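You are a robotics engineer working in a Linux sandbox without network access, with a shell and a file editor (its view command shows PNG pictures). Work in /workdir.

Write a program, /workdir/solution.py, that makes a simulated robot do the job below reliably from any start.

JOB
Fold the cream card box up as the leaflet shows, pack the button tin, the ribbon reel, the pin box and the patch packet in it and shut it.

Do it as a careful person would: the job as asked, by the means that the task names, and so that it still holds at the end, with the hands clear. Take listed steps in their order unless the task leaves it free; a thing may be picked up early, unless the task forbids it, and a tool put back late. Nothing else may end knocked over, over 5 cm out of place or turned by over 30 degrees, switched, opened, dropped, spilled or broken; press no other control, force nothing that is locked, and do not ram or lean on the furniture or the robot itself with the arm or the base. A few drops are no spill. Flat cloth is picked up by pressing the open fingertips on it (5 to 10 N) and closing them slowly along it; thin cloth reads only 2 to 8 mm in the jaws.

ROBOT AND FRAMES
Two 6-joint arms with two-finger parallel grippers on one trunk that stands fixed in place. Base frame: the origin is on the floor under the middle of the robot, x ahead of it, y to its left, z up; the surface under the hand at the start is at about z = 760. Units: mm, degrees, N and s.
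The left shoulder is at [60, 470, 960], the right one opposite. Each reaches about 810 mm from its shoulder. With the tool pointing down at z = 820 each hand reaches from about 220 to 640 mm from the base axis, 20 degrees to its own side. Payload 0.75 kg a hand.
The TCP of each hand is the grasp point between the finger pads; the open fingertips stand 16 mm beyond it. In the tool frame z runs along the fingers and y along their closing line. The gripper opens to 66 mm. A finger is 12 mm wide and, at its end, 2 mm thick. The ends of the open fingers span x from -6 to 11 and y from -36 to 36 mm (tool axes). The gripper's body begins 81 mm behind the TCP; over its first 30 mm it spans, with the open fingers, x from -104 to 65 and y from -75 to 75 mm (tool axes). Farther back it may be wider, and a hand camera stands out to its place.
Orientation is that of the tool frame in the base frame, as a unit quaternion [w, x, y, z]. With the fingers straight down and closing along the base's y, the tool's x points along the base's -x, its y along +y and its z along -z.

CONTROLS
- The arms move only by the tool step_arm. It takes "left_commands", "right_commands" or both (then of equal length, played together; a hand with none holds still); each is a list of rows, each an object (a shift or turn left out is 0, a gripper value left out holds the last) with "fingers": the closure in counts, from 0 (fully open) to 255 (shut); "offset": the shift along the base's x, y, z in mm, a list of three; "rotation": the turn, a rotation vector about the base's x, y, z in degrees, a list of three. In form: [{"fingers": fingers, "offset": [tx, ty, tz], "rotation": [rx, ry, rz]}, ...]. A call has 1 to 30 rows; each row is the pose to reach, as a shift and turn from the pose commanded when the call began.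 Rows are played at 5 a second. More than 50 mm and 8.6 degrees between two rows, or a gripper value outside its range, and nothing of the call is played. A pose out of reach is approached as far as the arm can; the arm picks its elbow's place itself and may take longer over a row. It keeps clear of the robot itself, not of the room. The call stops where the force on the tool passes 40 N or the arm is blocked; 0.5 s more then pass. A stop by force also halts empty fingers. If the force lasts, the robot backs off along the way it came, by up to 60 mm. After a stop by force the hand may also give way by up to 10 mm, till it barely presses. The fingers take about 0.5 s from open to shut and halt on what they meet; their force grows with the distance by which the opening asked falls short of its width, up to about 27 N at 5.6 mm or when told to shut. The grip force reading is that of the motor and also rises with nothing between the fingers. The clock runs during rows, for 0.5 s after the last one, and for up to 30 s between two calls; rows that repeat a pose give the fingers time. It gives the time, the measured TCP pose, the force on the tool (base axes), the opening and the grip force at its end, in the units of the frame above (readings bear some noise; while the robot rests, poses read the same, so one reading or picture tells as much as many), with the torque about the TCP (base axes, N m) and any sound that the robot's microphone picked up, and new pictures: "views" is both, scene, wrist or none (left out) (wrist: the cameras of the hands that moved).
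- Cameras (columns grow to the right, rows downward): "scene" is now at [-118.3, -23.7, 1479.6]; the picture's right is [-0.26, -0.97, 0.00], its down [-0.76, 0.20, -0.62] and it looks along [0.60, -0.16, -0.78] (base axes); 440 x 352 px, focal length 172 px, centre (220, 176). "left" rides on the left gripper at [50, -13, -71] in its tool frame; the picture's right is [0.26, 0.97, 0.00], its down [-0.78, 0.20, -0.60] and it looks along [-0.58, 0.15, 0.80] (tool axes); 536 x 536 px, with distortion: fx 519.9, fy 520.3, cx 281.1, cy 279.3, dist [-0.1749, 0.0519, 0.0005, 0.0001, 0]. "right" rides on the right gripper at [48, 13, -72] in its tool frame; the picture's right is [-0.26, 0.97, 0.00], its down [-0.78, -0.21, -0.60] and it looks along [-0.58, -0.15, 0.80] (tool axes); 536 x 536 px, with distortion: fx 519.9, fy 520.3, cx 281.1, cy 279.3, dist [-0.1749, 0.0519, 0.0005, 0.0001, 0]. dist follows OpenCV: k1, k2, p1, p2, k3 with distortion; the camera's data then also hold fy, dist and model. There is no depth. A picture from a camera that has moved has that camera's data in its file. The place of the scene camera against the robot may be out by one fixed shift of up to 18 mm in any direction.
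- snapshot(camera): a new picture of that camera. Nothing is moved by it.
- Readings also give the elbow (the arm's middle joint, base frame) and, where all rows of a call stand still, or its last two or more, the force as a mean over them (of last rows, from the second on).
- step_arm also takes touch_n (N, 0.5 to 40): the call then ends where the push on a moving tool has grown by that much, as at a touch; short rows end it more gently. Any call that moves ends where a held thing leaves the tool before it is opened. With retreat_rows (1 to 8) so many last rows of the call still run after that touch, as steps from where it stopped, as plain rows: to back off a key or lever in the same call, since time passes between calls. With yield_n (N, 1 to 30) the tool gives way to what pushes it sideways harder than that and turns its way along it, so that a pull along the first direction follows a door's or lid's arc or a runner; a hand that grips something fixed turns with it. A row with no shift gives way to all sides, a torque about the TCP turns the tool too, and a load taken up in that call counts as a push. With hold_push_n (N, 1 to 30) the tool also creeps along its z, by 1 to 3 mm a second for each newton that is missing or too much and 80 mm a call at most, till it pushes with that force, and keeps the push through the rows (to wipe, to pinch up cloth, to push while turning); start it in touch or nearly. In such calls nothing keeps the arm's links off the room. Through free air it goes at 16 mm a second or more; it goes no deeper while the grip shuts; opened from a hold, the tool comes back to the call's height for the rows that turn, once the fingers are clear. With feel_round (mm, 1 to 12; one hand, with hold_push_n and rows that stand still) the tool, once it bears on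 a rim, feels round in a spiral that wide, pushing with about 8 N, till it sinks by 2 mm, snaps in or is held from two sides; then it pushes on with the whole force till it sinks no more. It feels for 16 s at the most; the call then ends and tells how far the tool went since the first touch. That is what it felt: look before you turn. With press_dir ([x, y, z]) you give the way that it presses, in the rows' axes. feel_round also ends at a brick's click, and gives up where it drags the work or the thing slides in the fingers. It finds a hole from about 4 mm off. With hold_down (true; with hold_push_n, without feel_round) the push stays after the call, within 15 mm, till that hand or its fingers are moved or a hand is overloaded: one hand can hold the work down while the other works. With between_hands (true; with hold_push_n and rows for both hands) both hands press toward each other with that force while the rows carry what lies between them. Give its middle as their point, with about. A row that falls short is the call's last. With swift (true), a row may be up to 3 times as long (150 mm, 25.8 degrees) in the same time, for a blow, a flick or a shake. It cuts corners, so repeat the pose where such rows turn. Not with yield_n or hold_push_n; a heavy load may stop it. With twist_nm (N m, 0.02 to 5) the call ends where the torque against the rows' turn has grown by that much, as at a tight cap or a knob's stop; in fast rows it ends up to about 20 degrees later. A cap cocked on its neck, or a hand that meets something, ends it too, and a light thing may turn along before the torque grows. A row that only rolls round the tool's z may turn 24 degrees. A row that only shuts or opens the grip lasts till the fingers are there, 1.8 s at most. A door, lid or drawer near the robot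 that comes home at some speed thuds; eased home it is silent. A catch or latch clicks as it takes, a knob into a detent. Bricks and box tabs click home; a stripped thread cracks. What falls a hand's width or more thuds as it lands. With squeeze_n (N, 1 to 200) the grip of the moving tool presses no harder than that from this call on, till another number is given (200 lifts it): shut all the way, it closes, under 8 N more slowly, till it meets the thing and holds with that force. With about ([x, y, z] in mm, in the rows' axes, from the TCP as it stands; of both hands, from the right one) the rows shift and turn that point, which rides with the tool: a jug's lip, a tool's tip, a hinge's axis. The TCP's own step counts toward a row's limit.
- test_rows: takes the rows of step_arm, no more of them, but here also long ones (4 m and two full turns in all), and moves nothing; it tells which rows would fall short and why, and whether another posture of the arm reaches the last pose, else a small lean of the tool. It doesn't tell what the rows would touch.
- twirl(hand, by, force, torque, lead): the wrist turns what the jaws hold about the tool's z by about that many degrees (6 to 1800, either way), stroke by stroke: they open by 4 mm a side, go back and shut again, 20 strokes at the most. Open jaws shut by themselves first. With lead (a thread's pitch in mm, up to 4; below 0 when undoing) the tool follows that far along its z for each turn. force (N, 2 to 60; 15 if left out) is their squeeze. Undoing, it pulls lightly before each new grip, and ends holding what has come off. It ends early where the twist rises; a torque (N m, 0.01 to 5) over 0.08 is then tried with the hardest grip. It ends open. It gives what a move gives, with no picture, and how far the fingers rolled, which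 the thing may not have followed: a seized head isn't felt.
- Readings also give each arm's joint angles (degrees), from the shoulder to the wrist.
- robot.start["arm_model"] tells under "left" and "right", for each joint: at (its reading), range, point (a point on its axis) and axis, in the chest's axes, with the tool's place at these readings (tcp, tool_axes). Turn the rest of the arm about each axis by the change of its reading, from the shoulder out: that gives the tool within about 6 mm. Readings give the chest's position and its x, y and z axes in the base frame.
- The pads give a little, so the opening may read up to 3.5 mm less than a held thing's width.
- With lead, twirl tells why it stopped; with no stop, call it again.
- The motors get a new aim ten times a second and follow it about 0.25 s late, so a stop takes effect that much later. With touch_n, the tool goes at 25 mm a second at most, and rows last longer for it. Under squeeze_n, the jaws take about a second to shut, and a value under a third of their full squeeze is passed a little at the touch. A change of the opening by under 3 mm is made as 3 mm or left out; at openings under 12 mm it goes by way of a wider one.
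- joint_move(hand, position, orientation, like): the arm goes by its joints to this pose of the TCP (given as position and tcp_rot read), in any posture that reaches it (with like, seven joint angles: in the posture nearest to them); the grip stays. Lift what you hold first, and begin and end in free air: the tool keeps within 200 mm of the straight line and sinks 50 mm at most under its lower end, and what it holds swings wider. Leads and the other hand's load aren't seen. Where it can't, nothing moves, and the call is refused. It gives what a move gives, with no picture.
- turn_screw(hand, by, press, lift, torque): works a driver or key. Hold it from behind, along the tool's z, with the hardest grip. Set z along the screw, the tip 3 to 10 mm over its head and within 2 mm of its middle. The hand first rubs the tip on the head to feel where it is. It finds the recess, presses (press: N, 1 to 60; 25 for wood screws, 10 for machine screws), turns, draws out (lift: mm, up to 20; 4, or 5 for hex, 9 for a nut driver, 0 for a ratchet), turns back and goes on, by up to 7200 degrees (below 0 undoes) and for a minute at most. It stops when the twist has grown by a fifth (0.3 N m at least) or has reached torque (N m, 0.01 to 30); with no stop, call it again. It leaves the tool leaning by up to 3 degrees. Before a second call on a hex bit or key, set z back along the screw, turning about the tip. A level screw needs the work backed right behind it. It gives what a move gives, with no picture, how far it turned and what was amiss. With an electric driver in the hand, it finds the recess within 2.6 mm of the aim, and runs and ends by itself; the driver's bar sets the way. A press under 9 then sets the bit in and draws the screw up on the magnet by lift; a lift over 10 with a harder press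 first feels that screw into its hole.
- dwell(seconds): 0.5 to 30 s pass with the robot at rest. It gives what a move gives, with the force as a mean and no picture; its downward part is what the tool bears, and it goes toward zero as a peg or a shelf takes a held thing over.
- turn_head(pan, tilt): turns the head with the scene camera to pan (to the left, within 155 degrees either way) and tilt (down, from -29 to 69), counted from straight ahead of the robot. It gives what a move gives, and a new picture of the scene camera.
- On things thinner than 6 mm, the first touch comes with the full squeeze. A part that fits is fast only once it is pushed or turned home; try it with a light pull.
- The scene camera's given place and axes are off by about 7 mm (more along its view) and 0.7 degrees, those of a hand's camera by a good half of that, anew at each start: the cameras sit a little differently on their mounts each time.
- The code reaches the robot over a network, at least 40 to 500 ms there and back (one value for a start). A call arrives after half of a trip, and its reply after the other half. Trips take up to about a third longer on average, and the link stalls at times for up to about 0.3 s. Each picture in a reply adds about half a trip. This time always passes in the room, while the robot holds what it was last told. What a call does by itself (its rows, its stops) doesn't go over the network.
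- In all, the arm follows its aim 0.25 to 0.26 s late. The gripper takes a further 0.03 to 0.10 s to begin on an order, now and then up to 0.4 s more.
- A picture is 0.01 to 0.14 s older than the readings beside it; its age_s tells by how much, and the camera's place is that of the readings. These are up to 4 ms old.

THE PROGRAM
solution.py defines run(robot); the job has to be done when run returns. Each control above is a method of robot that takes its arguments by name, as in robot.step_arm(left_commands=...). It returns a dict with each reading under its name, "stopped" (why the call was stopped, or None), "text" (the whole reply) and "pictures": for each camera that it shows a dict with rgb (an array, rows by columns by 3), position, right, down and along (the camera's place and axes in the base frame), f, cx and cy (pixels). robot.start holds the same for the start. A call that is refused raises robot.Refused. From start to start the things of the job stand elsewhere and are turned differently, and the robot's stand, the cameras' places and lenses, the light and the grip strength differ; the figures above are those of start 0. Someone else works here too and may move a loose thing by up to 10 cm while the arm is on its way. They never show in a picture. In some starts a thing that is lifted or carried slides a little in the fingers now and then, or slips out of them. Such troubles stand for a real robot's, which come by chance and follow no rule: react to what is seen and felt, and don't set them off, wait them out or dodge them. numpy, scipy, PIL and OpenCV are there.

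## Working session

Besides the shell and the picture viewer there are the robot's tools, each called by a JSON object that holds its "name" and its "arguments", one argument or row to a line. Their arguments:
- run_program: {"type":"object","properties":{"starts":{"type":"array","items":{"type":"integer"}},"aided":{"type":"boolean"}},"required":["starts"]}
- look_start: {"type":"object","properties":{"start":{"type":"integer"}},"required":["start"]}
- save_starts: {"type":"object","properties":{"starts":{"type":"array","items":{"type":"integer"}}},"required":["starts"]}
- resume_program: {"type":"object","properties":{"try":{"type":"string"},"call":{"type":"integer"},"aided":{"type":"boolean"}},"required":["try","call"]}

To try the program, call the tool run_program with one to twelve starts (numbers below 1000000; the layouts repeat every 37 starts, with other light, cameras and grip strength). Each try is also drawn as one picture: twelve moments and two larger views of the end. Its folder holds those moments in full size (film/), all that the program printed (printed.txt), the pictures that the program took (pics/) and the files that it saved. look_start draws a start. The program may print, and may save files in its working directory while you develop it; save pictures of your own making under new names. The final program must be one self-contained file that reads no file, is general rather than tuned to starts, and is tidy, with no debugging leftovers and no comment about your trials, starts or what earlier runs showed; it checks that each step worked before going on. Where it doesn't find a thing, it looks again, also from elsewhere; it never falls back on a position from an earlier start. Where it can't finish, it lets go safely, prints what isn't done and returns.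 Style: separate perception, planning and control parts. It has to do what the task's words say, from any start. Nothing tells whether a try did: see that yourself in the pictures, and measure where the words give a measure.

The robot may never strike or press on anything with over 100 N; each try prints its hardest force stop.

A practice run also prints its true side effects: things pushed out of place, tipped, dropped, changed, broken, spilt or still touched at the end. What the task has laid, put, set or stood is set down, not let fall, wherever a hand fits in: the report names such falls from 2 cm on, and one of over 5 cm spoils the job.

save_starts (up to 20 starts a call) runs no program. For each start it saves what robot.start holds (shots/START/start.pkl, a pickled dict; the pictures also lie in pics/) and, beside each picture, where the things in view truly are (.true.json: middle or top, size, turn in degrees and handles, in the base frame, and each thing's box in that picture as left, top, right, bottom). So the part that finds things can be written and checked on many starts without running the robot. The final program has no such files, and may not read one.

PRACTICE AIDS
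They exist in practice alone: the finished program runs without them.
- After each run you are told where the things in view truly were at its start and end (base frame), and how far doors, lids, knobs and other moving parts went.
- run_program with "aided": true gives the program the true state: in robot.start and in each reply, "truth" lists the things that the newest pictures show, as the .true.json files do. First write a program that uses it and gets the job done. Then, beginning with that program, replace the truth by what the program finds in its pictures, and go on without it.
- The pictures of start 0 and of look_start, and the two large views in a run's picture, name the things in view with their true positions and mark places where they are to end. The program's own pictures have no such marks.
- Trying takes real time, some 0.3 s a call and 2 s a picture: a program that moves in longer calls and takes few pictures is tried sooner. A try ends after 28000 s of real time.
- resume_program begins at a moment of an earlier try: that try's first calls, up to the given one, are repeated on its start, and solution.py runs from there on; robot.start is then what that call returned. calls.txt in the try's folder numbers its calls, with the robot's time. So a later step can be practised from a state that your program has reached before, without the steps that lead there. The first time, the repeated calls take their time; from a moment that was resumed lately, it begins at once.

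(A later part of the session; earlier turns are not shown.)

```bash
cd /workdir; wc -l src/*.py dev/shim.py; cat src/c_planning.py
```

```text
  321 src/a_geometry.py
  410 src/b_perception.py
  263 src/c_planning.py
  316 src/d_control.py
  192 src/e_job.py
  101 dev/shim.py
 1603 total


# ======================================================================================
# Planning
# ======================================================================================

HULL = np.array([(x, y, -81) for x in (-104, 65) for y in (-75, 75)]
                + [(x, y, 17) for x in (-6, 11) for y in (-36, 36)] + [(0, 0, -200)], float)


class Room:
    """Where a hand may go freely: over the things on the table and short of the leaflet."""

    def __init__(self):
        self.leaflet_x = 550.0
        self.height = 88.0  # over the table

    def overreach(self, T):
        """How far a hand at T stands out toward the leaflet."""
        x, _, z = (apply(T, HULL) - (0, 0, TABLE)).T
        return max(0.0, np.minimum(x - self.leaflet_x - 0.25 * z, 3 * (320 - z)).max())

    def allows(self, T):
        return apply(T, HULL)[:, 2].min() > TABLE + self.height and not self.overreach(T) and T[0, 3] > 240


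def viewpoint(arm, R, target, distance):
    """The tool pose of orientation R whose camera looks at a point from that far."""
    camera = R @ arm.mount()[:3, :3]
    return pose(camera, target - camera[:, 2] * distance) @ inv(arm.mount())


def viewpoints(arm, room, target, distances, pitches=(0, 20), rolls=(0,), turn=30):
    """All the tool poses, with their joint angles, from which a hand can well look at a point."""
    found = []
    for yaw, pitch, roll, distance in itertools.product(range(-180, 180, turn), pitches, rolls, distances):
        T = viewpoint(arm, rot('z', yaw) @ rot('y', pitch) @ rot('x', roll) @ DOWN, target, distance)
        if room.allows(T) and arm.ease(T) > 8 and abs(arm.joints(T)[3]) < 85:
            found.append((T, arm.joints(T)))
    return found


def slant(box, name, camera):
    """How far a camera is from looking along a panel.  From far off that line, two angles look alike."""
    parent, middle, outward, _ = PANELS[name]
    x, y, z = apply(inv(box.pose @ panel_frames(box.angles)[parent]), camera[:3, 3]) - (*middle, 0)
    out = np.dot((x, y), outward)
    return abs(bearing((out, z)) - min(box.angles[name], 40)) * min(1.0, np.hypot(out, z) / 150)


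def calibration_tour(arm, room, box, targets, q, count):
    """Viewpoints in postures as unlike as may be, in a short order that begins with a distant one."""
    rim = SAMPLES[(SAMPLES[:, 5] < 0) & (SAMPLES[:, 6] < 0), 1:3]
    rim = apply(box.pose, np.c_[rim, np.zeros(len(rim))])

    def telling(T):
        camera = T @ arm.mount()
        x, y, z = apply(inv(camera), rim).T
        return camera[2, 2] < -0.62 and np.sum((abs(y) < 0.5 * z) & (abs(x) < np.where(y < -0.2 * z, 0.5, 0.3) * z)) > 85

    found = [(T, joints, distance) for target in targets for distance in (270, 330, 400)
             for T, joints in viewpoints(arm, room, box.point(*target, 0), [distance], (-20, 5, 30), (-35, 0, 35))
             if abs(joints[5]) < 150 and joints[4] > 24 and telling(T)]
    if len(found) < count:
        raise Unfinished('the %s hand cannot get a view of the box' % arm.side)
    marks = np.array([np.r_[joints * (1.5, 1, 1, 1.2, 1, 0.6), distance / 6] for _, joints, distance in found])
    chosen = [int(np.argmin([abs(joints - q).sum() - 2 * distance for _, joints, distance in found]))]
    while len(chosen) < count:
        chosen.append(int(np.linalg.norm(marks[:, None] - marks[chosen], axis=2).min(1).argmax()))
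    order = [chosen.pop(0)]
    while chosen:
        order.append(chosen.pop(int(abs(marks[chosen, :6] - marks[order[-1], :6]).max(1).argmin())))
    return [found[k][0] for k in order]


def easiest(arm, options, path_of, cost=lambda option: 0.0):
    """Of several ways to do a thing, the one that the arm does with most ease."""
    rated = [(arm.ease(*path_of(option)), option) for option in options]
    rated = [(min(ease, 14) - cost(option), option) for ease, option in rated if ease > 0]
    if not rated:
        raise Unfinished('the %s hand does not reach' % arm.side)
    return max(rated, key=lambda pair: pair[0])[1]


class Crease:
    """A crease that lies on the table, seen in section: u runs outward from it, z up.

    It is bent in strokes: one fingertip stands on the card at a depth inside the crease and holds it down,
    while the hand tilts about that fingertip and closes, so that the other finger carries the panel over.
    """
    RELIEF = 0.12  # how the inner faces of the fingers draw back from their tips

    def __init__(self, box, name, flip=False, lean=0.0, along=0.0):
        _, middle, outward, outline = PANELS[name]
        self.out = box.pose[:3, :3] @ (*outward, 0)
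        self.axis = np.cross(self.out, (0, 0, 1))
        self.origin = box.point(*middle, 0) + along * self.axis
        self.upright = box.facing(rot('z', (90 if outward[0] else 0) + (180 if flip else 0)))
        self.sign = np.sign(self.upright[:, 1] @ self.out)
        self.name, self.lean = name, lean
        self.most_tilt = 50.0 if name in ('front', 'top', 'inner') else 45.0
        self.links = [(max((np.array(outline) - middle) @ outward), 0.0)]  # lengths, and bends before them
        if name == 'inner':
            self.links = [(49.1, 0.0)]
        elif name == 'top':
            self.links = [(6.7, 0.0), (49.1, box.angles['inner'])]
        elif name == 'front':
            top, inner = box.angles['top'], box.angles['inner']
            self.links = [(51.1, 0.0), (3.0, top)] if top > inner else [(51.1, 0.0), (6.7, top), (3.0, inner)]

    def at(self, tilt, gap, depth, lift=0.0):
        """The tool pose with the inner fingertip on the card."""
        R = rot(self.axis, tilt) @ rot(self.out, self.lean * np.clip(tilt / 22, 0, 1)) @ self.upright
        corner = -4.9 * np.sign((rot(self.out, self.lean) @ self.upright)[2, 0]) if self.lean else 0.0
        return tip_pose(R, self.origin - depth * self.out + (0, 0, CARD + lift), -self.sign * gap / 2, corner)

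    def extent(self):
        """Poses that span what strokes ask of the arm."""
        return [self.at(tilt, OPEN - 1.2 * tilt, 8 + 0.7 * tilt) for tilt in np.linspace(0, self.most_tilt, 6)]

    def face(self, angle, side=1):
        """Points (u, z) along the outer face of the bent panel, or with side -1 its inner face."""
        start, points = np.array([0, CARD / 2]), []
        for length, bend in self.links:
            angle += bend
            points.append(start + np.outer(np.linspace(0, length, 100), heading(angle))
                          + side * CARD / 2 * heading(angle - 90))
            start = start + length * heading(angle)
        return np.vstack(points)

    def from_tip(self, angle, depth, tilt, side=1):
        """That face along the closing line and up the fingers, counted from the inner fingertip."""
        points = self.face(angle, side) - (-depth, CARD - 1)
        return points @ heading(tilt), points @ heading(tilt + 90)

    def gap(self, angle, depth, tilt):
        """The opening at which the outer finger touches the panel."""
        across, up = self.from_tip(angle, depth, tilt)
        return max((across - self.RELIEF * up)[up > (-3.5 if angle < 90 else 0)], default=0.0)

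    def depth(self, angle):
        """How far inside the crease the inner fingertip can stand while the outer one clears the panel."""
        margin = 7.0 if angle < 15 else 5.0 if angle < 45 else 6.5
        return float(min(OPEN - margin - self.face(angle)[:, 0].max(), sum(length for length, _ in self.links) + 4))

    def stroke(self, start, goal, depth):
        """Rows of (angle, tilt, gap).  First the panel's edge rides on the outer finger, later its tip pushes."""
        across, up = self.from_tip(start, depth, 0)
        edge = int(np.argmax(across)) if start < 60 else -1
        rows = []
        for angle in np.r_[np.arange(start + 5, goal - 2, 5.0), goal]:
            points = self.face(angle) - (-depth, CARD - 1)
            ride = bearing(points[edge]) - np.degrees(np.arcsin(min(1, up[edge] / np.linalg.norm(points[edge]))))
            push = bearing(points[-35])
            tilt = ride if angle < 75 else push if angle > 130 else max(ride, min(push, angle - 55))
            tilt = min(tilt, self.most_tilt)
            inner_across, inner_up = self.from_tip(angle, depth, tilt, -1)
            room = min((inner_across + self.RELIEF * inner_up)[inner_up > 3], default=99.0)
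            if (ride > self.most_tilt and angle - tilt < 52) or room < 0.5:
                break
            rows.append((angle, tilt, self.gap(angle, depth, tilt)))
        return rows


def plan_crease(arm, box, name):
    options = [Crease(box, name, flip, lean) for lean in (0, 9, -9, 16, -16) for flip in (False, True)]
    return easiest(arm, options, Crease.extent,
                   lambda crease: 0.5 * abs(crease.lean) + 0.01 * abs(arm.joints(crease.at(0, OPEN, 8))[5]))


def plan_ear(arm, box, sx, sy):
    """Poses and gaps for an ear: one fingertip stands in the corner of the floor, the other sweeps round it.

    The standing finger also keeps the side from leaning in, which would dig the ear into the card under it.
    """
    sweep = ((42, 66), (58, 66), (76, 66), (92, 66), (106, 62), (115, 50), (119, 36), (120, 22), (120, 12), (120, 4))

    def path(flip):
        rows = []
        for angle, gap in sweep:
            R = rot('z', bearing(heading(angle) * (sx, sy))) @ rot('y', -5 if gap > 30 else -8)
            R = box.facing(R @ rot('z', 90 if flip else -90))
            rows.append((tip_pose(R, box.point(85 * sx, 53 * sy, CARD), gap / 2 if flip else -gap / 2), gap))
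        return rows

    return easiest(arm, (path(False), path(True)), lambda rows: [T for T, _ in rows],
                   lambda rows: 0.02 * abs(arm.joints(rows[3][0])[5]))


def plan_shift(arm, box, places, sides=(-1, 1)):
    """Poses with the jaws across a side wall: where it stands, and with the box brought to each of the places."""
    def path(option):
        sx, y, turn = option
        R = rot('z', turn) @ DOWN
        lean = 32 * heading(box.angles[signed('side', sx)])[0]
        return ([box.pose @ tip_pose(R, (sx * (96.5 + lean), y, 33))]
                + [on_table(*place) @ tip_pose(R, (sx * 96.5, y, 35)) for place in places])

    options = [(sx, y, turn) for sx in sides if box.angles[signed('side', sx)] > 60
               for y in (0, -20, 20) for turn in (90, -90)]
    return path(easiest(arm, options, path, lambda option: 0.05 * abs(option[1])
                        + 0.02 * abs(arm.joints(path(option)[0])[5])))


def across(box, x, rear, front, turn=0.0, lean=0.0):
    """Pose and gap with the fingertips at two points (y, z) of the box's section at x."""
    line, middle = np.subtract(front, rear), np.add(front, rear) / 2
    R = box.facing(rot('x', bearing(line)) @ rot('y', lean) @ rot('z', turn))
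    return tip_pose(R, box.point(x, *middle)), float(np.linalg.norm(line))


def section(name, y, out=0.0, **angles):
    """Where the line y of the flat blank comes to lie, as (y, z), on the outer face of its panel."""
    return apply(panel_frames(angles)[name], (0, y, -out))[1:]


def on_hem(slope, radius):
    """A point on the inner wall's upper face while that hangs from the upright front wall at a slope."""
    return section('inner', 149.3 + radius, front=90, top=80, inner=10 + slope)


def lowest(path):
    """How near the body of the hand comes to the table."""
    return min(apply(T, HULL[:4])[:, 2].min() for T in path) - TABLE


def clearance(A, B):
    """The distance between the bodies of two hands."""
    low, high = np.array([-104, -75, -135]), np.array([65, 75, -81])
    grid = np.array(list(itertools.product(*np.linspace(low, high, 5).T)))
    beyond_box = [np.maximum(low - p, p - high) for p in (apply(inv(A) @ B, grid), apply(inv(B) @ A, grid))]
    return min((np.linalg.norm(np.maximum(d, 0), axis=1) + np.minimum(d.max(1), 0)).min() for d in beyond_box)


def plan_wall(arm, box, others):
    """For the left hand, from the front: raising the wall, laying the inner wall over, and pressing on the top."""
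    def paths(option):
        tilt, lean, turn = option
        lift, lay = [], []
        for angle in np.linspace(box.angles['front'] - 12, 90, 7):
            point = section('front', 91.5 + np.interp(angle, (55, 90), (36, 46)), front=angle)
            lift.append(across(box, -62, point + OPEN * heading(132), point, turn, lean))
        for slope in (-20, -5, 8, 20, 30):
            point, down = on_hem(slope, 30), np.interp(slope, (-15, 25), (48, tilt))
            lay.append(across(box, -62, point, (94, point[1] - (94 - point[0]) * np.tan(np.radians(down))), turn, lean))
        press = [(across(box, -55, (78, z), (78, z) + heading(-48), turn, lean)[0], 0.0) for z in (88, 64, 57)]
        return lift, lay, press

    def poses(option):
        return [T for path in paths(option) for T, _ in path]

    def cost(option):
        near = min(clearance(A, B) for A in poses(option)[-5:] for B in others)
        return 0.1 * (abs(option[1]) + option[0]) + max(0.0, 34 - lowest(poses(option))) + 0.5 * max(0.0, 12 - near)

    options = itertools.product((32, 39, 46), (0, 10, -10, 20, -20), (0, 180))
    return paths(easiest(arm, options, poses, cost))


def plan_tuck(box):
    """For the right hand, astride the front wall: the inner fingertip swings the inner wall down to it."""
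    points = [on_hem(-5, 40) + (0, 12)] + [on_hem(slope, 41) for slope in (5, 20, 35, 50, 62, 74)] + [(83, 19)]
    return [across(box, 58, (y, z), (np.interp(z, (25, 50), (94, 101)), z), 0, 8) for y, z in points]
```

```bash
cd /workdir; cat src/d_control.py
```

```text
# ======================================================================================
# Control
# ======================================================================================

class Link:
    """The robot, and its newest reply."""

    def __init__(self, robot):
        self.robot = robot
        self.reply = robot.start
        self.clicks = 0
        self.hands = []

    def call(self, control, **arguments):
        reply = getattr(self.robot, control)(**arguments)
        if 'left_position' in reply:
            self.reply = reply
        self.clicks += sum(line.count('click') for line in re.findall('heard.*', reply['text']))
        return reply

    def picture(self, camera):
        return self.call('snapshot', camera=camera)['pictures'][camera]


class Hand:
    """Moves one soft arm along true poses: its orders allow for sag, friction and the push that is wanted."""

    def __init__(self, link, side, room):
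        self.link, self.side, self.room, self.arm = link, side, room, Arm(side)
        self.q = self.joints()  # what the arm is meant to be at
        self.gap = OPEN
        self.push = np.zeros(3)
        self.slack = np.zeros(6)  # at which end of its friction each joint stands
        self.bias = np.zeros(6)
        self.ordered = forward(side, self.q - SAG * weight_torques(joint_frames(side, self.q)))
        self.in_step = False  # whether the robot's commanded pose is known to be self.ordered
        self.lost_hold = False
        link.hands.append(self)

    def reading(self, name):
        return self.link.reply[self.side + '_' + name]

    def read_pose(self):
        w, x, y, z = self.reading('tcp_rot')
        return pose(Rotation.from_quat((x, y, z, w)).as_matrix(), self.reading('position'))

    def joints(self):
        return inverse(self.side, self.read_pose())

    def now(self):
        return self.arm.tool(self.joints())

    def aim(self):
        return self.arm.tool(self.q)

    def opening(self):
        return self.reading('finger_gap')

    def force(self):
        return np.array(self.link.reply.get(self.side + '_mean force', self.reading('wrist_force')))

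    def error(self):
        return apply(self.now(), TIP) - apply(self.aim(), TIP)

    def order(self, q):
        """The pose to command so that the joints come to q and the fingertips push with self.push."""
        chain = joint_frames(self.side, q)
        weight, load = weight_torques(chain), torques(chain, apply(chain[-1], TIP), self.push)
        loaded = 1.7 * np.clip(load / 4, -1, 1)
        self.slack = np.clip(self.slack + 5 * (q - self.q) + np.clip(0.15 * load, -0.4, 0.4),
                             np.maximum(loaded, 0) - 1, np.minimum(loaded, 0) + 1)
        self.q = q
        friction = np.array([0.18, 0.2 + 0.085 * abs(weight[1]), 0.33, 0.2, 0.23, 0.15])
        return forward(self.side, q - SAG * weight + COMPLIANCE * load + self.slack * friction + self.bias)

    def row(self, T, gap):
        return {'offset': (T[:3, 3] - self.ordered[:3, 3]).tolist(),
                'rotation': rotvec(T[:3, :3] @ self.ordered[:3, :3].T).tolist(),
                'fingers': float(np.clip((65.9 - gap) / 0.2595, 0, 255)) if gap > 0 else 255.0}

    def send(self, orders, **options):
        """Plays (pose, gap) orders.  Tells whether they ran to their end."""
        while orders:
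            distance, angle = apart(self.ordered, orders[0][0])
            steps = int(max(distance / 45, angle / 8)) + 1
            orders = [(blend(self.ordered, orders[0][0], k / steps), orders[0][1]) for k in range(1, steps)] + orders
            rows = [self.row(T, gap) for T, gap in orders[:30]]
            still = {other.side + '_commands': [other.row(other.ordered, other.gap)] * len(rows)
                     for other in self.link.hands if other is not self and other.push.any()}
            reply = self.link.call('step_arm', **{self.side + '_commands': rows}, **still, **options)
            done, self.ordered = len(rows), orders[len(rows) - 1][0]
            if 'out of reach' in reply['text']:
                self.in_step = False
            if reply['stopped']:
                self.ordered, self.in_step = self.read_pose(), False
                if 'held thing left' not in reply['stopped']:
                    self.q, self.push, self.slack, self.bias = self.joints(), np.zeros(3), np.zeros(6), np.zeros(6)
                    return False
                self.lost_hold = True
                done = int(re.search(r'row (\d+)', reply['stopped']).group(1)) - 1
            orders = orders[done:]
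        return True

    def follow(self, path, speed=6.0, gap=None, hold=0, push=(0, 0, 0), **options):
        """Goes along poses, or (pose, gap) pairs, at speed mm a row, and stays for hold more rows."""
        if gap is not None:
            self.gap = gap
        waypoints, start = [], self.aim()
        for item in path:
            T, end_gap = item if isinstance(item, tuple) else (item, self.gap)
            distance, angle = apart(start, T)
            steps = int(max(distance / speed, angle / min(7.0, 0.6 * speed))) + 1
            waypoints += [(self.arm.joints(blend(start, T, t)), self.gap + t * (end_gap - self.gap))
                          for t in np.arange(1, steps + 1) / steps]
            start, self.gap = T, end_gap
        if any(q is None for q, _ in waypoints):
            raise Unfinished('a pose is out of the %s hand\'s reach' % self.side)
        waypoints += [(waypoints[-1][0] if waypoints else self.q, self.gap)] * hold
        orders = []
        for q, row_gap in waypoints:
            self.push = self.push + np.clip(np.asarray(push, float) - self.push, -3, 3)
            orders.append((self.order(q), row_gap))
        return self.send(orders, **options)

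    def travel(self, T, gap=None, hold=0):
        """A free move along a line in joint space, kept from dipping and from swinging out to the leaflet."""
        start, end = self.q, self.arm.joints(T)
        if end is None:
            raise Unfinished('a pose is out of the %s hand\'s reach' % self.side)
        floor = min(self.aim()[2, 3], T[2, 3])
        allowed = max(self.room.overreach(self.aim()), self.room.overreach(T))
        path, previous = [self.aim()], self.aim()
        for t in np.linspace(0, 1, int(abs(end - start).max() / 2) + 2)[1:]:
            plain = self.arm.tool(start + t * (end - start))
            raised = shift(min(0.0, allowed - self.room.overreach(plain)), 0, max(0.0, floor - plain[2, 3])) @ plain
            here = raised if self.arm.joints(raised) is not None else plain
            distance, angle = apart(path[-1], here)
            if distance > 34 or angle > 6.9:
                path.append(previous)
            previous = here
        if not self.follow(path[1:] + [T], 35, gap, hold):
            raise Unfinished('the %s hand met something on its way' % self.side)
        self.get_in_step()

    def get_in_step(self):
        """After a stop the commanded pose is uncertain; in free air it can be set anew."""
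        if not self.in_step:
            T = self.order(self.q)
            x, y, z, w = Rotation.from_matrix(T[:3, :3]).as_quat().tolist()
            self.link.call('joint_move', hand=self.side, position=T[:3, 3].tolist(), orientation=[w, x, y, z],
                           like=self.reading('joint angles'))
            self.ordered, self.in_step = T, True

    def servo(self, path, speed=3.0, within=1.2, tries=3, limit=28.0, gap=None, hold=0, **options):
        """Follows a path, then leans into what error is left.  Tells whether the hand got there."""
        self.follow(path, speed, gap, hold, **options)
        for _ in range(tries):
            error = np.linalg.norm(self.error())
            if error < within or np.linalg.norm(self.force()) > limit:
                break
            self.bias = self.bias + (self.q - self.joints()) * min(1.0, 5 / error)
            self.follow([], hold=1, **options)
        return np.linalg.norm(self.error()) < 2 * within

    def relax(self):
        """Takes the leaning back."""
        orders, steps = [], int(abs(self.bias).max() / 0.4) + 1
        if self.bias.any():
            for self.bias in np.linspace(self.bias, np.zeros(6), steps + 1)[1:]:
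                orders.append((self.order(self.q), self.gap))
        self.send(orders)

    def trimmed(self, force):
        """The push to ask for next, so that the hand comes to press down with this force."""
        return np.array([0, 0, np.clip(self.push[2] - 0.6 * (force - self.force()[2]), -force - 15, 0)])

    def press(self, force, within=3.0):
        push = (0, 0, min(self.push[2], -0.7 * force))
        for _ in range(5):
            self.follow([], hold=max(2, int(abs(push[2] - self.push[2]) / 3) + 1), push=push)
            if abs(self.force()[2] - force) < within:
                break
            push = self.trimmed(force)

    def stand(self, T, force, gap=OPEN):
        """Sets the fingertips down from above at the pose T, and presses."""
        self.servo([(above(T, 7), gap)], 10, within=1.0, tries=2)
        self.follow([T], 2)
        self.press(force)

    def over(self, T):
        """The pose straight above T at which the fingertips are clear."""
        return above(T, max(0.0, TABLE + self.room.height - apply(T, TIP)[2]))

    def rise(self):
        """Lets the push go and draws the hand straight up."""
        self.follow([above(self.aim(), 7)], 3)
        self.bias = np.zeros(6)
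        self.follow([self.over(self.aim())], 18)
        self.get_in_step()

    def look(self):
        picture = self.link.picture(self.side)
        view = View(picture, self.now() @ self.arm.mount())
        view.joints = self.joints()
        view.mask_fingers(self.arm.mount(), self.opening(), 7 if self.arm.calibrated else 32)
        return view


def bend(hand, crease, start, goal, depth, outside=0.0):
    """One stroke.  Gives the angle that the panel got to; less than planned where it slipped off the finger."""
    tilt, feel = -2.8 if start < 12 else 0.0, crease.name == 'top' and start < 8
    outside = 10.0 if feel else outside
    hand.travel(hand.over(crease.at(0, OPEN, depth - outside)), OPEN)
    if feel:  # the outer fingertip feels its way over the table to the card's edge
        hand.servo([crease.at(-6, OPEN, depth - outside, 10)], 10, within=1.5, tries=2)
        hand.follow([crease.at(-6, OPEN, depth - outside, 4)], 2)
        hand.follow([], hold=2, push=(0, 0, -5))
        hand.servo([crease.at(-6, OPEN, depth + 4, 4)], 2, within=4.0, tries=1, push=hand.push)
        hand.follow([crease.at(tilt, OPEN, depth + 3)], 2, push=hand.push)
        hand.press(24)
        crease.origin = crease.origin - 3 * crease.out
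    else:
        if outside:
            hand.follow([crease.at(tilt, OPEN, depth - outside, 8)], 10)
        hand.stand(crease.at(tilt, OPEN, depth), 24)

    gap, surplus = crease.gap(start, depth, tilt), 0.0
    if start < 32:
        hand.follow([(crease.at(tilt, gap + 2, depth), gap + 2)], 1.5, push=hand.push)
        hand.follow([crease.at(tilt, gap, depth)], 5, gap=0, hold=4, push=hand.push, squeeze_n=9)
        surplus = float(np.clip(hand.opening() - gap + 1, -6, 4))
    rows = crease.stroke(start, goal, depth + surplus)
    if start < 12:
        rows = [(start, t, gap + surplus) for t in (-2, -0.5, 1.5)] + rows

    reached = start
    for part in np.array_split(rows, (len(rows) + 4) // 5) if rows else []:
        riding = start < 32 and part[0][0] - part[0][1] < 38
        path = [(crease.at(t, g - 1, depth), g - (5 if riding else 1)) for _, t, g in part]
        angle, tilt, gap = part[-1]
        ran = hand.follow(path, 6 if riding else 8, path[0][1] if riding else None,
                          push=hand.trimmed(24 if angle < 140 else 28), squeeze_n=9 if riding else 25)
        if not ran or (riding and hand.opening() < gap - 7):
            break
        reached = angle

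    gap = min(OPEN, hand.opening() + 6)
    hand.follow([(crease.at(tilt, gap, depth), gap)], 2, hand.opening(), push=(0, 0, -14))
    hand.follow([(crease.at(t, OPEN, depth), OPEN) for t in (min(tilt, 25), 0)], 5, push=(0, 0, -10))
    hand.rise()
    return reached


def sweep_ear(hand, rows):
    hand.travel(hand.over(rows[0][0]), OPEN)
    hand.stand(rows[0][0], 27)
    for part in (rows[1:3], rows[3:4], rows[4:6], rows[6:9]):
        hand.follow(part, 7, push=hand.trimmed(27), squeeze_n=12)
    hand.follow([rows[9][0]], gap=0, hold=3, push=hand.push)
    hand.follow(rows[7:3:-1], 4, gap=12, push=(0, 0, -14))
    hand.rise()


def drag(hand, path):
    """Takes the box by a wall and draws it over the table.  Tells whether the jaws held the card."""
    hand.travel(hand.over(path[0]), 34.0)
    hand.follow(path[:1], 9)
    hand.follow([], gap=0, hold=6, squeeze_n=25)
    held = hand.reading('grasp_force') > 10 and hand.opening() < 8
    if held:
        hand.servo(path[1:], 7, within=2.0, tries=2)
        hand.relax()
    hand.follow([], gap=34.0, hold=3)
    hand.rise()
    return held


def raise_wall(hand, lift, lay, inward):
    """Stands the front wall up and lays the inner wall over the ears, as far as it goes with ease."""
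    hand.travel(drawn_back(lift[0][0], 95), OPEN)
    hand.servo(lift[:1], 10, within=2.0, tries=1)
    hand.servo(lift[1:], 4, within=2.0, limit=14, push=3 * inward)
    for step in lay:
        hand.servo([step], within=2.0, limit=14, tries=2, squeeze_n=27)
        if hand.force()[2] > 16:
            break


def swing_down(hand, path):
    hand.follow([(hand.over(path[0][0]), path[0][1])], 15)
    hand.servo(path[:1], 8, tries=2)
    for step in path[1:]:
        hand.servo([step], within=2.5, limit=24, tries=2, squeeze_n=20)


def press_top(presser, press, holder):
    """Presses on the top of the front wall while the other hand's jaws guide the tabs to their slots."""
    clicks = presser.link.clicks
    presser.relax()
    presser.follow([drawn_back(presser.aim(), 70)], 8)
    presser.follow(press[:1], 10)
    presser.servo(press[1:2], 5, tries=2)
    presser.follow(press[2:], 2)
    for force, gap in ((16, 11), (24, 11), (28, 15), (30, 20), (33, 26)):
        presser.press(force)
        holder.follow([], gap=gap, hold=3, squeeze_n=7)
        if presser.link.clicks >= clicks + 2:
            break
    holder.relax()
    holder.follow([], gap=34.0, hold=2)
    holder.rise()
    presser.rise()
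    return presser.link.clicks - clicks
```

```bash
cd /workdir; cat src/e_job.py; cat dev/shim.py
```

```text
# ======================================================================================
# The job
# ======================================================================================

class Job:
    """The steps of the job.  Each looks, plans, acts, and looks again to see that it worked."""

    def __init__(self, robot):
        self.link = Link(robot)
        self.room = Room()
        self.right, self.left = Hand(self.link, 'right', self.room), Hand(self.link, 'left', self.room)
        self.box = self.tray = self.things = None
        self.scene_fix = np.eye(4)  # what the scene camera's given pose is out by
        self.station_x = self.station = None  # where the box is worked on

    def steps(self):
        return [('find the box and the tray', self.find_work),
                ('fold the sides up', self.fold_sides),
                ('fold the ears in', self.fold_ears),
                ('crease the top of the front wall', self.crease_hem),
                ('crease the front wall', self.crease_front),
                ('tuck the front wall in', self.tuck_front)]

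    # ---- looking

    def scene(self):
        view = View(self.link.picture('scene'))
        view.pose = self.scene_fix @ view.pose
        return view

    def survey(self, hand, x=0.0, y=0.0, panels=()):
        """Updates the box from the hand's camera, which looks at the place (x, y) of it and must see the panels."""
        tried, doubtful = [], [name for name in panels if self.box.doubt.get(name, 0) > 5]
        for distance in (310, 380, 330, 420, 350):
            options = viewpoints(hand.arm, self.room, self.box.point(x, y, 10), [distance])
            options = [(T, q) for T, q in options if all(abs(q - old).max() > 35 for old in tried)] or options
            if not options:
                continue
            T, q = min(options, key=lambda option: np.linalg.norm(option[1] - hand.q) + 6 * sum(
                max(0.0, slant(self.box, name, option[0] @ hand.arm.mount()) - 62) for name in doubtful))
            tried.append(q)
            hand.travel(T, OPEN, hold=1)
            fit = find_box(hand.look(), self.box)
            if fit.sound():
                unseen = [name for name in doubtful if not fit.shows(name)]
                self.box = fit.result()
                self.box.doubt.update(dict.fromkeys(unseen, 9.0))
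                if not unseen:
                    return
        raise Unfinished('the box is not seen as it should be')

    def calibrate(self, hand, targets, box_known):
        """Learns how the hand truly lies from pictures of the blank."""
        views = []
        for count in (10, 7):
            for T in calibration_tour(hand.arm, self.room, self.box, targets, hand.q, count):
                hand.travel(T, OPEN, hold=2)
                views.append(hand.look())
            self.box, agreeing = calibrate_arm(hand.arm, views, self.box, box_known)
            if agreeing >= 7:
                hand.arm.calibrated = True
                return
        raise Unfinished('the %s hand\'s camera does not make out the blank' % hand.side)

    def park(self, hand):
        side = 1 if hand.side == 'left' else -1
        hand.travel(pose(rot('z', -30 * side) @ DOWN, (340, 330 * side if side > 0 else -520, 1040)), OPEN)

    # ---- steps

    def find_work(self):
        view = View(self.link.reply['pictures']['scene'])
        blank, tray = find_blank(view), find_tray(view)
        if blank.agreement()[0] < 0.6 or tray is None:
            self.park(self.left)
            self.link.call('turn_head', pan=-15, tilt=52)
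            view = self.scene()
            blank, tray = find_blank(view), find_tray(view)
        if blank.agreement()[0] < 0.5 or tray is None:
            raise Unfinished('they are not in sight')
        self.box = blank.box()
        self.room.leaflet_x = max(self.room.leaflet_x, self.box.pose[0, 3] + 155)
        self.park(self.left)
        self.calibrate(self.right, ((0, 60), (0, -40), (0, -170)), box_known=False)
        self.scene_fix = self.box.pose @ inv(blank.box().pose)
        view.pose = self.scene_fix @ view.pose
        self.tray, self.things = find_tray(view) or tray

        # The table reaches at least as near as what lies on it, and the box's floor has to stay on the table.
        nearest = min(self.tray_corners()[:, 0].min(), self.box.point(-147, 146, 0)[0], self.box.point(-147, -146, 0)[0])
        self.station_x = float(np.clip(nearest + 110, 388, 410))

    def tray_corners(self):
        return apply(self.tray, [(x, y, 0) for x in (-95, 95) for y in (-95, 95)])

    def shift_box(self, x, y, yaw, within=8.0, look_at=(0, 0)):
        """Brings the box to a place, by a way that keeps off the leaflet and the tray."""
        for _ in range(4):
            here = place_of(self.box.pose)
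            if np.hypot(*(here[:2] - (x, y))) < within and abs(here[2] - yaw) < within / 3:
                return
            corner = (min(x, here[0]), min(y, here[1]), yaw)
            if drag(self.right, plan_shift(self.right.arm, self.box, [corner, (x, y, yaw)])):
                self.box.pose = on_table(x, y, yaw)
            self.survey(self.right, *look_at)
        raise Unfinished('the box does not go where it is drawn')

    def crease(self, name, goal, enough, look_at, depth=None, outside=0.0, strokes=7):
        """Bends a crease toward the goal, stroke by stroke, until it stays at enough."""
        self.survey(self.right, *look_at)
        for _ in range(strokes):
            if self.box.angles[name] >= enough:
                return
            if self.station is not None:
                self.shift_box(*self.station, within=16, look_at=look_at)
            start = max(0.0, self.box.angles[name])
            crease = plan_crease(self.right.arm, self.box, name)
            reached = bend(self.right, crease, start, goal, depth if depth and start < 8 else crease.depth(start),
                           outside)
            self.box.expect(name, max(start, rest_angle(reached)), 9.0)
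            for far in beyond(name)[1:]:
                if 'ear' in far and reached > 155:  # it has been pressed back by the flat wall beside it
                    self.box.expect(far, -14)
            self.survey(self.right, *look_at, panels=[name])
        if self.box.angles[name] < enough - 8:
            raise Unfinished('the %s springs back' % name.rstrip('+-'))

    def fold_sides(self):
        self.crease('side-', 162, 76, (-50, 20))
        self.station = (self.station_x, min(-245.0, self.tray_corners()[:, 1].min() - 230), 0.0)
        self.shift_box(*self.station, look_at=(0, 60))
        self.park(self.right)
        self.calibrate(self.left, ((0, 90), (0, 170)), box_known=True)
        self.park(self.left)
        self.crease('side+', 162, 76, (50, 20))

    def fold_ears(self):
        for sx, sy in ((1, -1), (1, 1), (-1, 1), (-1, -1)):
            name, side = signed('front ear' if sy > 0 else 'back ear', sx), signed('side', sx)
            for _ in range(3):
                self.shift_box(*self.station, within=20)
                sweep_ear(self.right, plan_ear(self.right.arm, self.box, sx, sy))
                self.box.expect(name, 72, 14.0)
                self.box.expect(side, min(self.box.angles[side], 74), 6.0)
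                self.survey(self.right, 40 * sx, 50 * sy, panels=[name])
                if self.box.angles[name] > 62:
                    break
            else:
                raise Unfinished('an ear springs back')

    def crease_hem(self):
        self.crease('top', 158, 64, (0, 110), depth=10.0)

    def crease_front(self):
        self.room.height = 125.0
        self.crease('front', 84, 33, (0, 80), depth=5.5, outside=16, strokes=4)

    def tuck_front(self):
        self.station = (self.station_x, min(-238.0, self.tray_corners()[:, 1].min() - 105), 0.0)
        self.shift_box(*self.station, look_at=(0, 60))
        for sx in (1, -1):
            drag(self.right, plan_shift(self.right.arm, self.box, [place_of(self.box.pose)], [sx]))
            self.box.expect(signed('side', sx), 80, 6.0)
            self.survey(self.right, 0, 60)
        lift, lay, press = plan_wall(self.left.arm, self.box, [T for T, _ in plan_tuck(self.box)[::3]])
        anchor = tip_pose(self.box.facing(np.eye(3)), self.box.point(30, -30, CARD))
        self.right.travel(self.right.over(anchor), OPEN)
        self.right.stand(anchor, 20)
        raise_wall(self.left, lift, lay, -self.box.pose[:3, 1])
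        self.right.rise()
        swing_down(self.right, plan_tuck(self.box))
        press_top(self.left, press, self.right)
        self.park(self.left)
        self.box.angles.update({name: 90.0 for name in ('front', 'top', 'inner', 'side+', 'side-', 'front ear+', 'front ear-')})
        self.survey(self.right, 0, 40)

    def finish(self):
        pass


def run(robot):
    job = Job(robot)
    steps = job.steps()
    try:
        while steps:
            steps[0][1]()
            steps.pop(0)
    except (Unfinished, robot.Refused) as reason:
        print('Not done: %s (%s).' % ('; '.join(text for text, _ in steps), reason))
    job.finish()


# ---------------------------------------------------------------- dev shim
import pickle, os, traceback, copy
np.set_printoptions(precision=1,suppress=True,linewidth=200)
LOG=open('log.txt','w'); NS=[0]; ANG={}; JOB=[None]; TRUE={}; OPT={}
def log(*a): print(*a,file=LOG,flush=True)
SHORT={'left side':'side+','right side':'side-','left front ear':'front ear+','right front ear':'front ear-','left back ear':'back ear+','right back ear':'back ear-','front wall':'front','wall top':'top','inner wall':'inner','back wall':'back','lid':'lid','left lid wing':'wing+','right lid wing':'wing-','lid flap':'flap'}
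ABBR=lambda k:k.replace('front ear','fe').replace('back ear','be').replace('side','s').replace('wing','w')
def absorb(r):
    for t in r.get('truth',[]):
        n=SHORT.get(t['name'].replace('cream card box ',''))
        if n: ANG[n]=t['now']
        if t['name']=='cream card box': TRUE['box']=on_table(*t['centre'][:2],t['yaw']-180); TRUE['tilt']=t['tilt']; TRUE['z']=t['centre'][2]
        if t['name'] in THINGS: TRUE[t['name']]=t
def vec(v,f='%.1f'): return '['+' '.join(f%x for x in v)+']'
def angs(keys=None): return ' '.join('%s=%.0f'%(ABBR(k),v) for k,v in ANG.items() if abs(v)>.5 and (keys is None or k in keys))
_call=Link.call
def call(self,control,**a):
    r=_call(self,control,**a); absorb(r)
    if r.get('stopped') and 'held thing' not in r['stopped']: log('  STOP',r['stopped'][:90])
    for l in re.findall('heard.*',r['text']): log('  SOUND',l[:60])
    for l in re.findall('.*out of reach.*',r['text'])[:1]: log('  SHORT',l[:6],l[55:170])
    return r
Link.call=call
def now(): return JOB[0].link.reply['time_s']
_look=Hand.look; LAST={}
def look(self):
    v=_look(self); NS[0]+=1; j=JOB[0]; LAST['view']=v
    cv2.imwrite('v%03d.png'%NS[0],v.rgb[:,:,::-1]); w=copy.copy(v); w.rgb=w.shade=None; w.free=np.packbits(v.free)
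    pickle.dump(dict(view=vars(w),side=self.side,prior=(j.box.pose,dict(j.box.angles),dict(j.box.doubt)),true=(TRUE.get('box'),dict(ANG)),things={k:TRUE.get(k) for k in THINGS},gap=self.opening(),offsets=self.arm.offsets),open('v%03d.pkl'%NS[0],'wb'))
    return v
Hand.look=look
_result=Fit.result
def result(self): LAST['fit']=self; return _result(self)
Fit.result=result
_survey=Job.survey
def survey(self,hand,*a,**k):
    n=NS[0]
    try: _survey(self,hand,*a,**k)
    finally:
        b=self.box; f=LAST.get('fit'); e=place_of(b.pose)-place_of(TRUE['box']) if 'box' in TRUE else place_of(b.pose)
        log(' t%.0f %s v%d%s'%(now(),hand.side[0],NS[0],'(x%d)'%(NS[0]-n) if NS[0]-n>1 else ''),vec(place_of(b.pose),'%.0f'),vec(e,'%.0f'),f and '%.2f/%.0f'%f.agreement(),' '.join('%s=%.0f(%+.0f %.1f)'%(ABBR(k),ANG.get(k,0),b.angles[k]-ANG.get(k,0),f.agreement(k)[0] if f else 0) for k in HINGES if abs(b.angles[k]-ANG.get(k,0))>3.5 or k in k_panels(a,k0)) if (k0:=k) is not None else '')
def k_panels(a,k): return k.get('panels',a[2] if len(a)>2 else ())
Job.survey=survey
_cal=Job.calibrate
def calibrate(self,hand,*a,**k):
    _cal(self,hand,*a,**k); log(' t%.0f cal'%now(),hand.side,vec(hand.arm.offsets[:12]),vec(place_of(self.box.pose)-place_of(TRUE.get('box',np.eye(4)))))
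Job.calibrate=calibrate
_bend=bend
def bend(hand,c,start,goal,depth,*a):
    r=_bend(hand,c,start,goal,depth,*a); log('  bend %.0f->%.0f d%.0f lean %d'%(start,r,depth,c.lean)); return r
def note(hand,tag,keys=None,cams=()):
    for c in cams:
        im=hand.link.picture(c)['rgb']; NS[0]+=1; cv2.imwrite('d%03d_%s_%s.jpg'%(NS[0],tag,c),(255*(im[:,:,::-1]/255.)**.6).astype(np.uint8))
    B=JOB[0].box.pose; C=inv(B)@hand.now(); g=hand.opening()
    log('  ',tag,hand.side[0],vec(apply(C,TIP-[0,g/2,0]),'%.0f'),vec(apply(C,TIP+[0,g/2,0]),'%.0f'),'F',vec(hand.force(),'%.0f'),'g%.1f/%.0f'%(g,hand.reading('grasp_force')),vec(place_of(inv(B)@TRUE['box']),'%.0f') if 'box' in TRUE else '',angs(keys or OPT.get('keys')))
_follow=Hand.follow
def follow(self,path,*a,**k):
    r=_follow(self,path,*a,**k)
    if OPT.get('trace') and (self.push.any() or OPT['trace']>1): note(self,'p%.0f'%self.push[2])
    return r
Hand.follow=follow
_servo=Hand.servo
def servo(self,*a,**k):
    t=OPT.pop('trace',0); r=_servo(self,*a,**k); OPT['trace']=t
    if t: note(self,'s%.0f'%np.linalg.norm(self.error()),cams=OPT.get('cams',()))
    return r
Hand.servo=servo
def plain(o):
    if type(o).__name__ in ('Hand','Arm','Box','Room'): return (type(o).__name__,{k:plain(v) for k,v in vars(o).items() if k!='link'},'obj')
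    return o
def unplain(o,link):
    if isinstance(o,tuple) and len(o)==3 and isinstance(o[2],str) and o[2]=='obj':
        x=object.__new__(globals()[o[0]])
        if o[0]=='Hand': x.__init__(link,o[1]['side'],None)
        vars(x).update({k:unplain(v,link) for k,v in o[1].items()}); return x
    return o
def checkpoint(tag):
    j=JOB[0]; t=j.link.call('dwell',seconds=.5)['time_s']
    pickle.dump(dict(tag=tag,t=t,n=NS[0],ANG=ANG,TRUE=TRUE,job={k:plain(v) for k,v in vars(j).items() if k!='link'}),open('ck_%s.pkl'%tag,'wb')); log('CK',tag,t,angs())
def run(robot):
    job=JOB[0]=Job(robot); absorb(robot.start); steps=[s for _,s in job.steps()]; names=[s.__name__ for s in steps]; first=0
    if robot.start['time_s']>0:
        import glob
        for f in sorted(glob.glob('/workdir/runs/*/ck_*.pkl'),reverse=True):
            d=pickle.load(open(f,'rb'))
            if isinstance(d,dict) and abs(d['t']-robot.start['time_s'])<.051 and np.linalg.norm(forward('right',d['job']['right'][1]['q'])[:3,3]-robot.start['right_position'])<25: break
        else: raise SystemExit('no checkpoint')
        vars(job).update({k:unplain(v,job.link) for k,v in d['job'].items()}); ANG.update(d['ANG']); TRUE.update(d['TRUE']); NS[0]=d['n']; job.left.room=job.right.room=job.room; job.link.hands=[job.left,job.right]; log('RESUME',f)
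        first=names.index(d['tag'])+1 if d['tag'] in names else len(names); OPT['from']=d['tag']
    try:
        if 'setup' in globals(): setup(job)
        for s in steps[first:]:
            if OPT.get('before')==s.__name__: break
            s(); checkpoint(s.__name__)
        if 'extra' in globals(): extra(job)
    except Exception as e:
        log('FAIL',repr(e),[(f.name,f.lineno) for f in traceback.extract_tb(e.__traceback__)][1:]); print('FAIL',e)
    if 'extra' not in globals(): job.finish()
    log('END',now(),angs())
```

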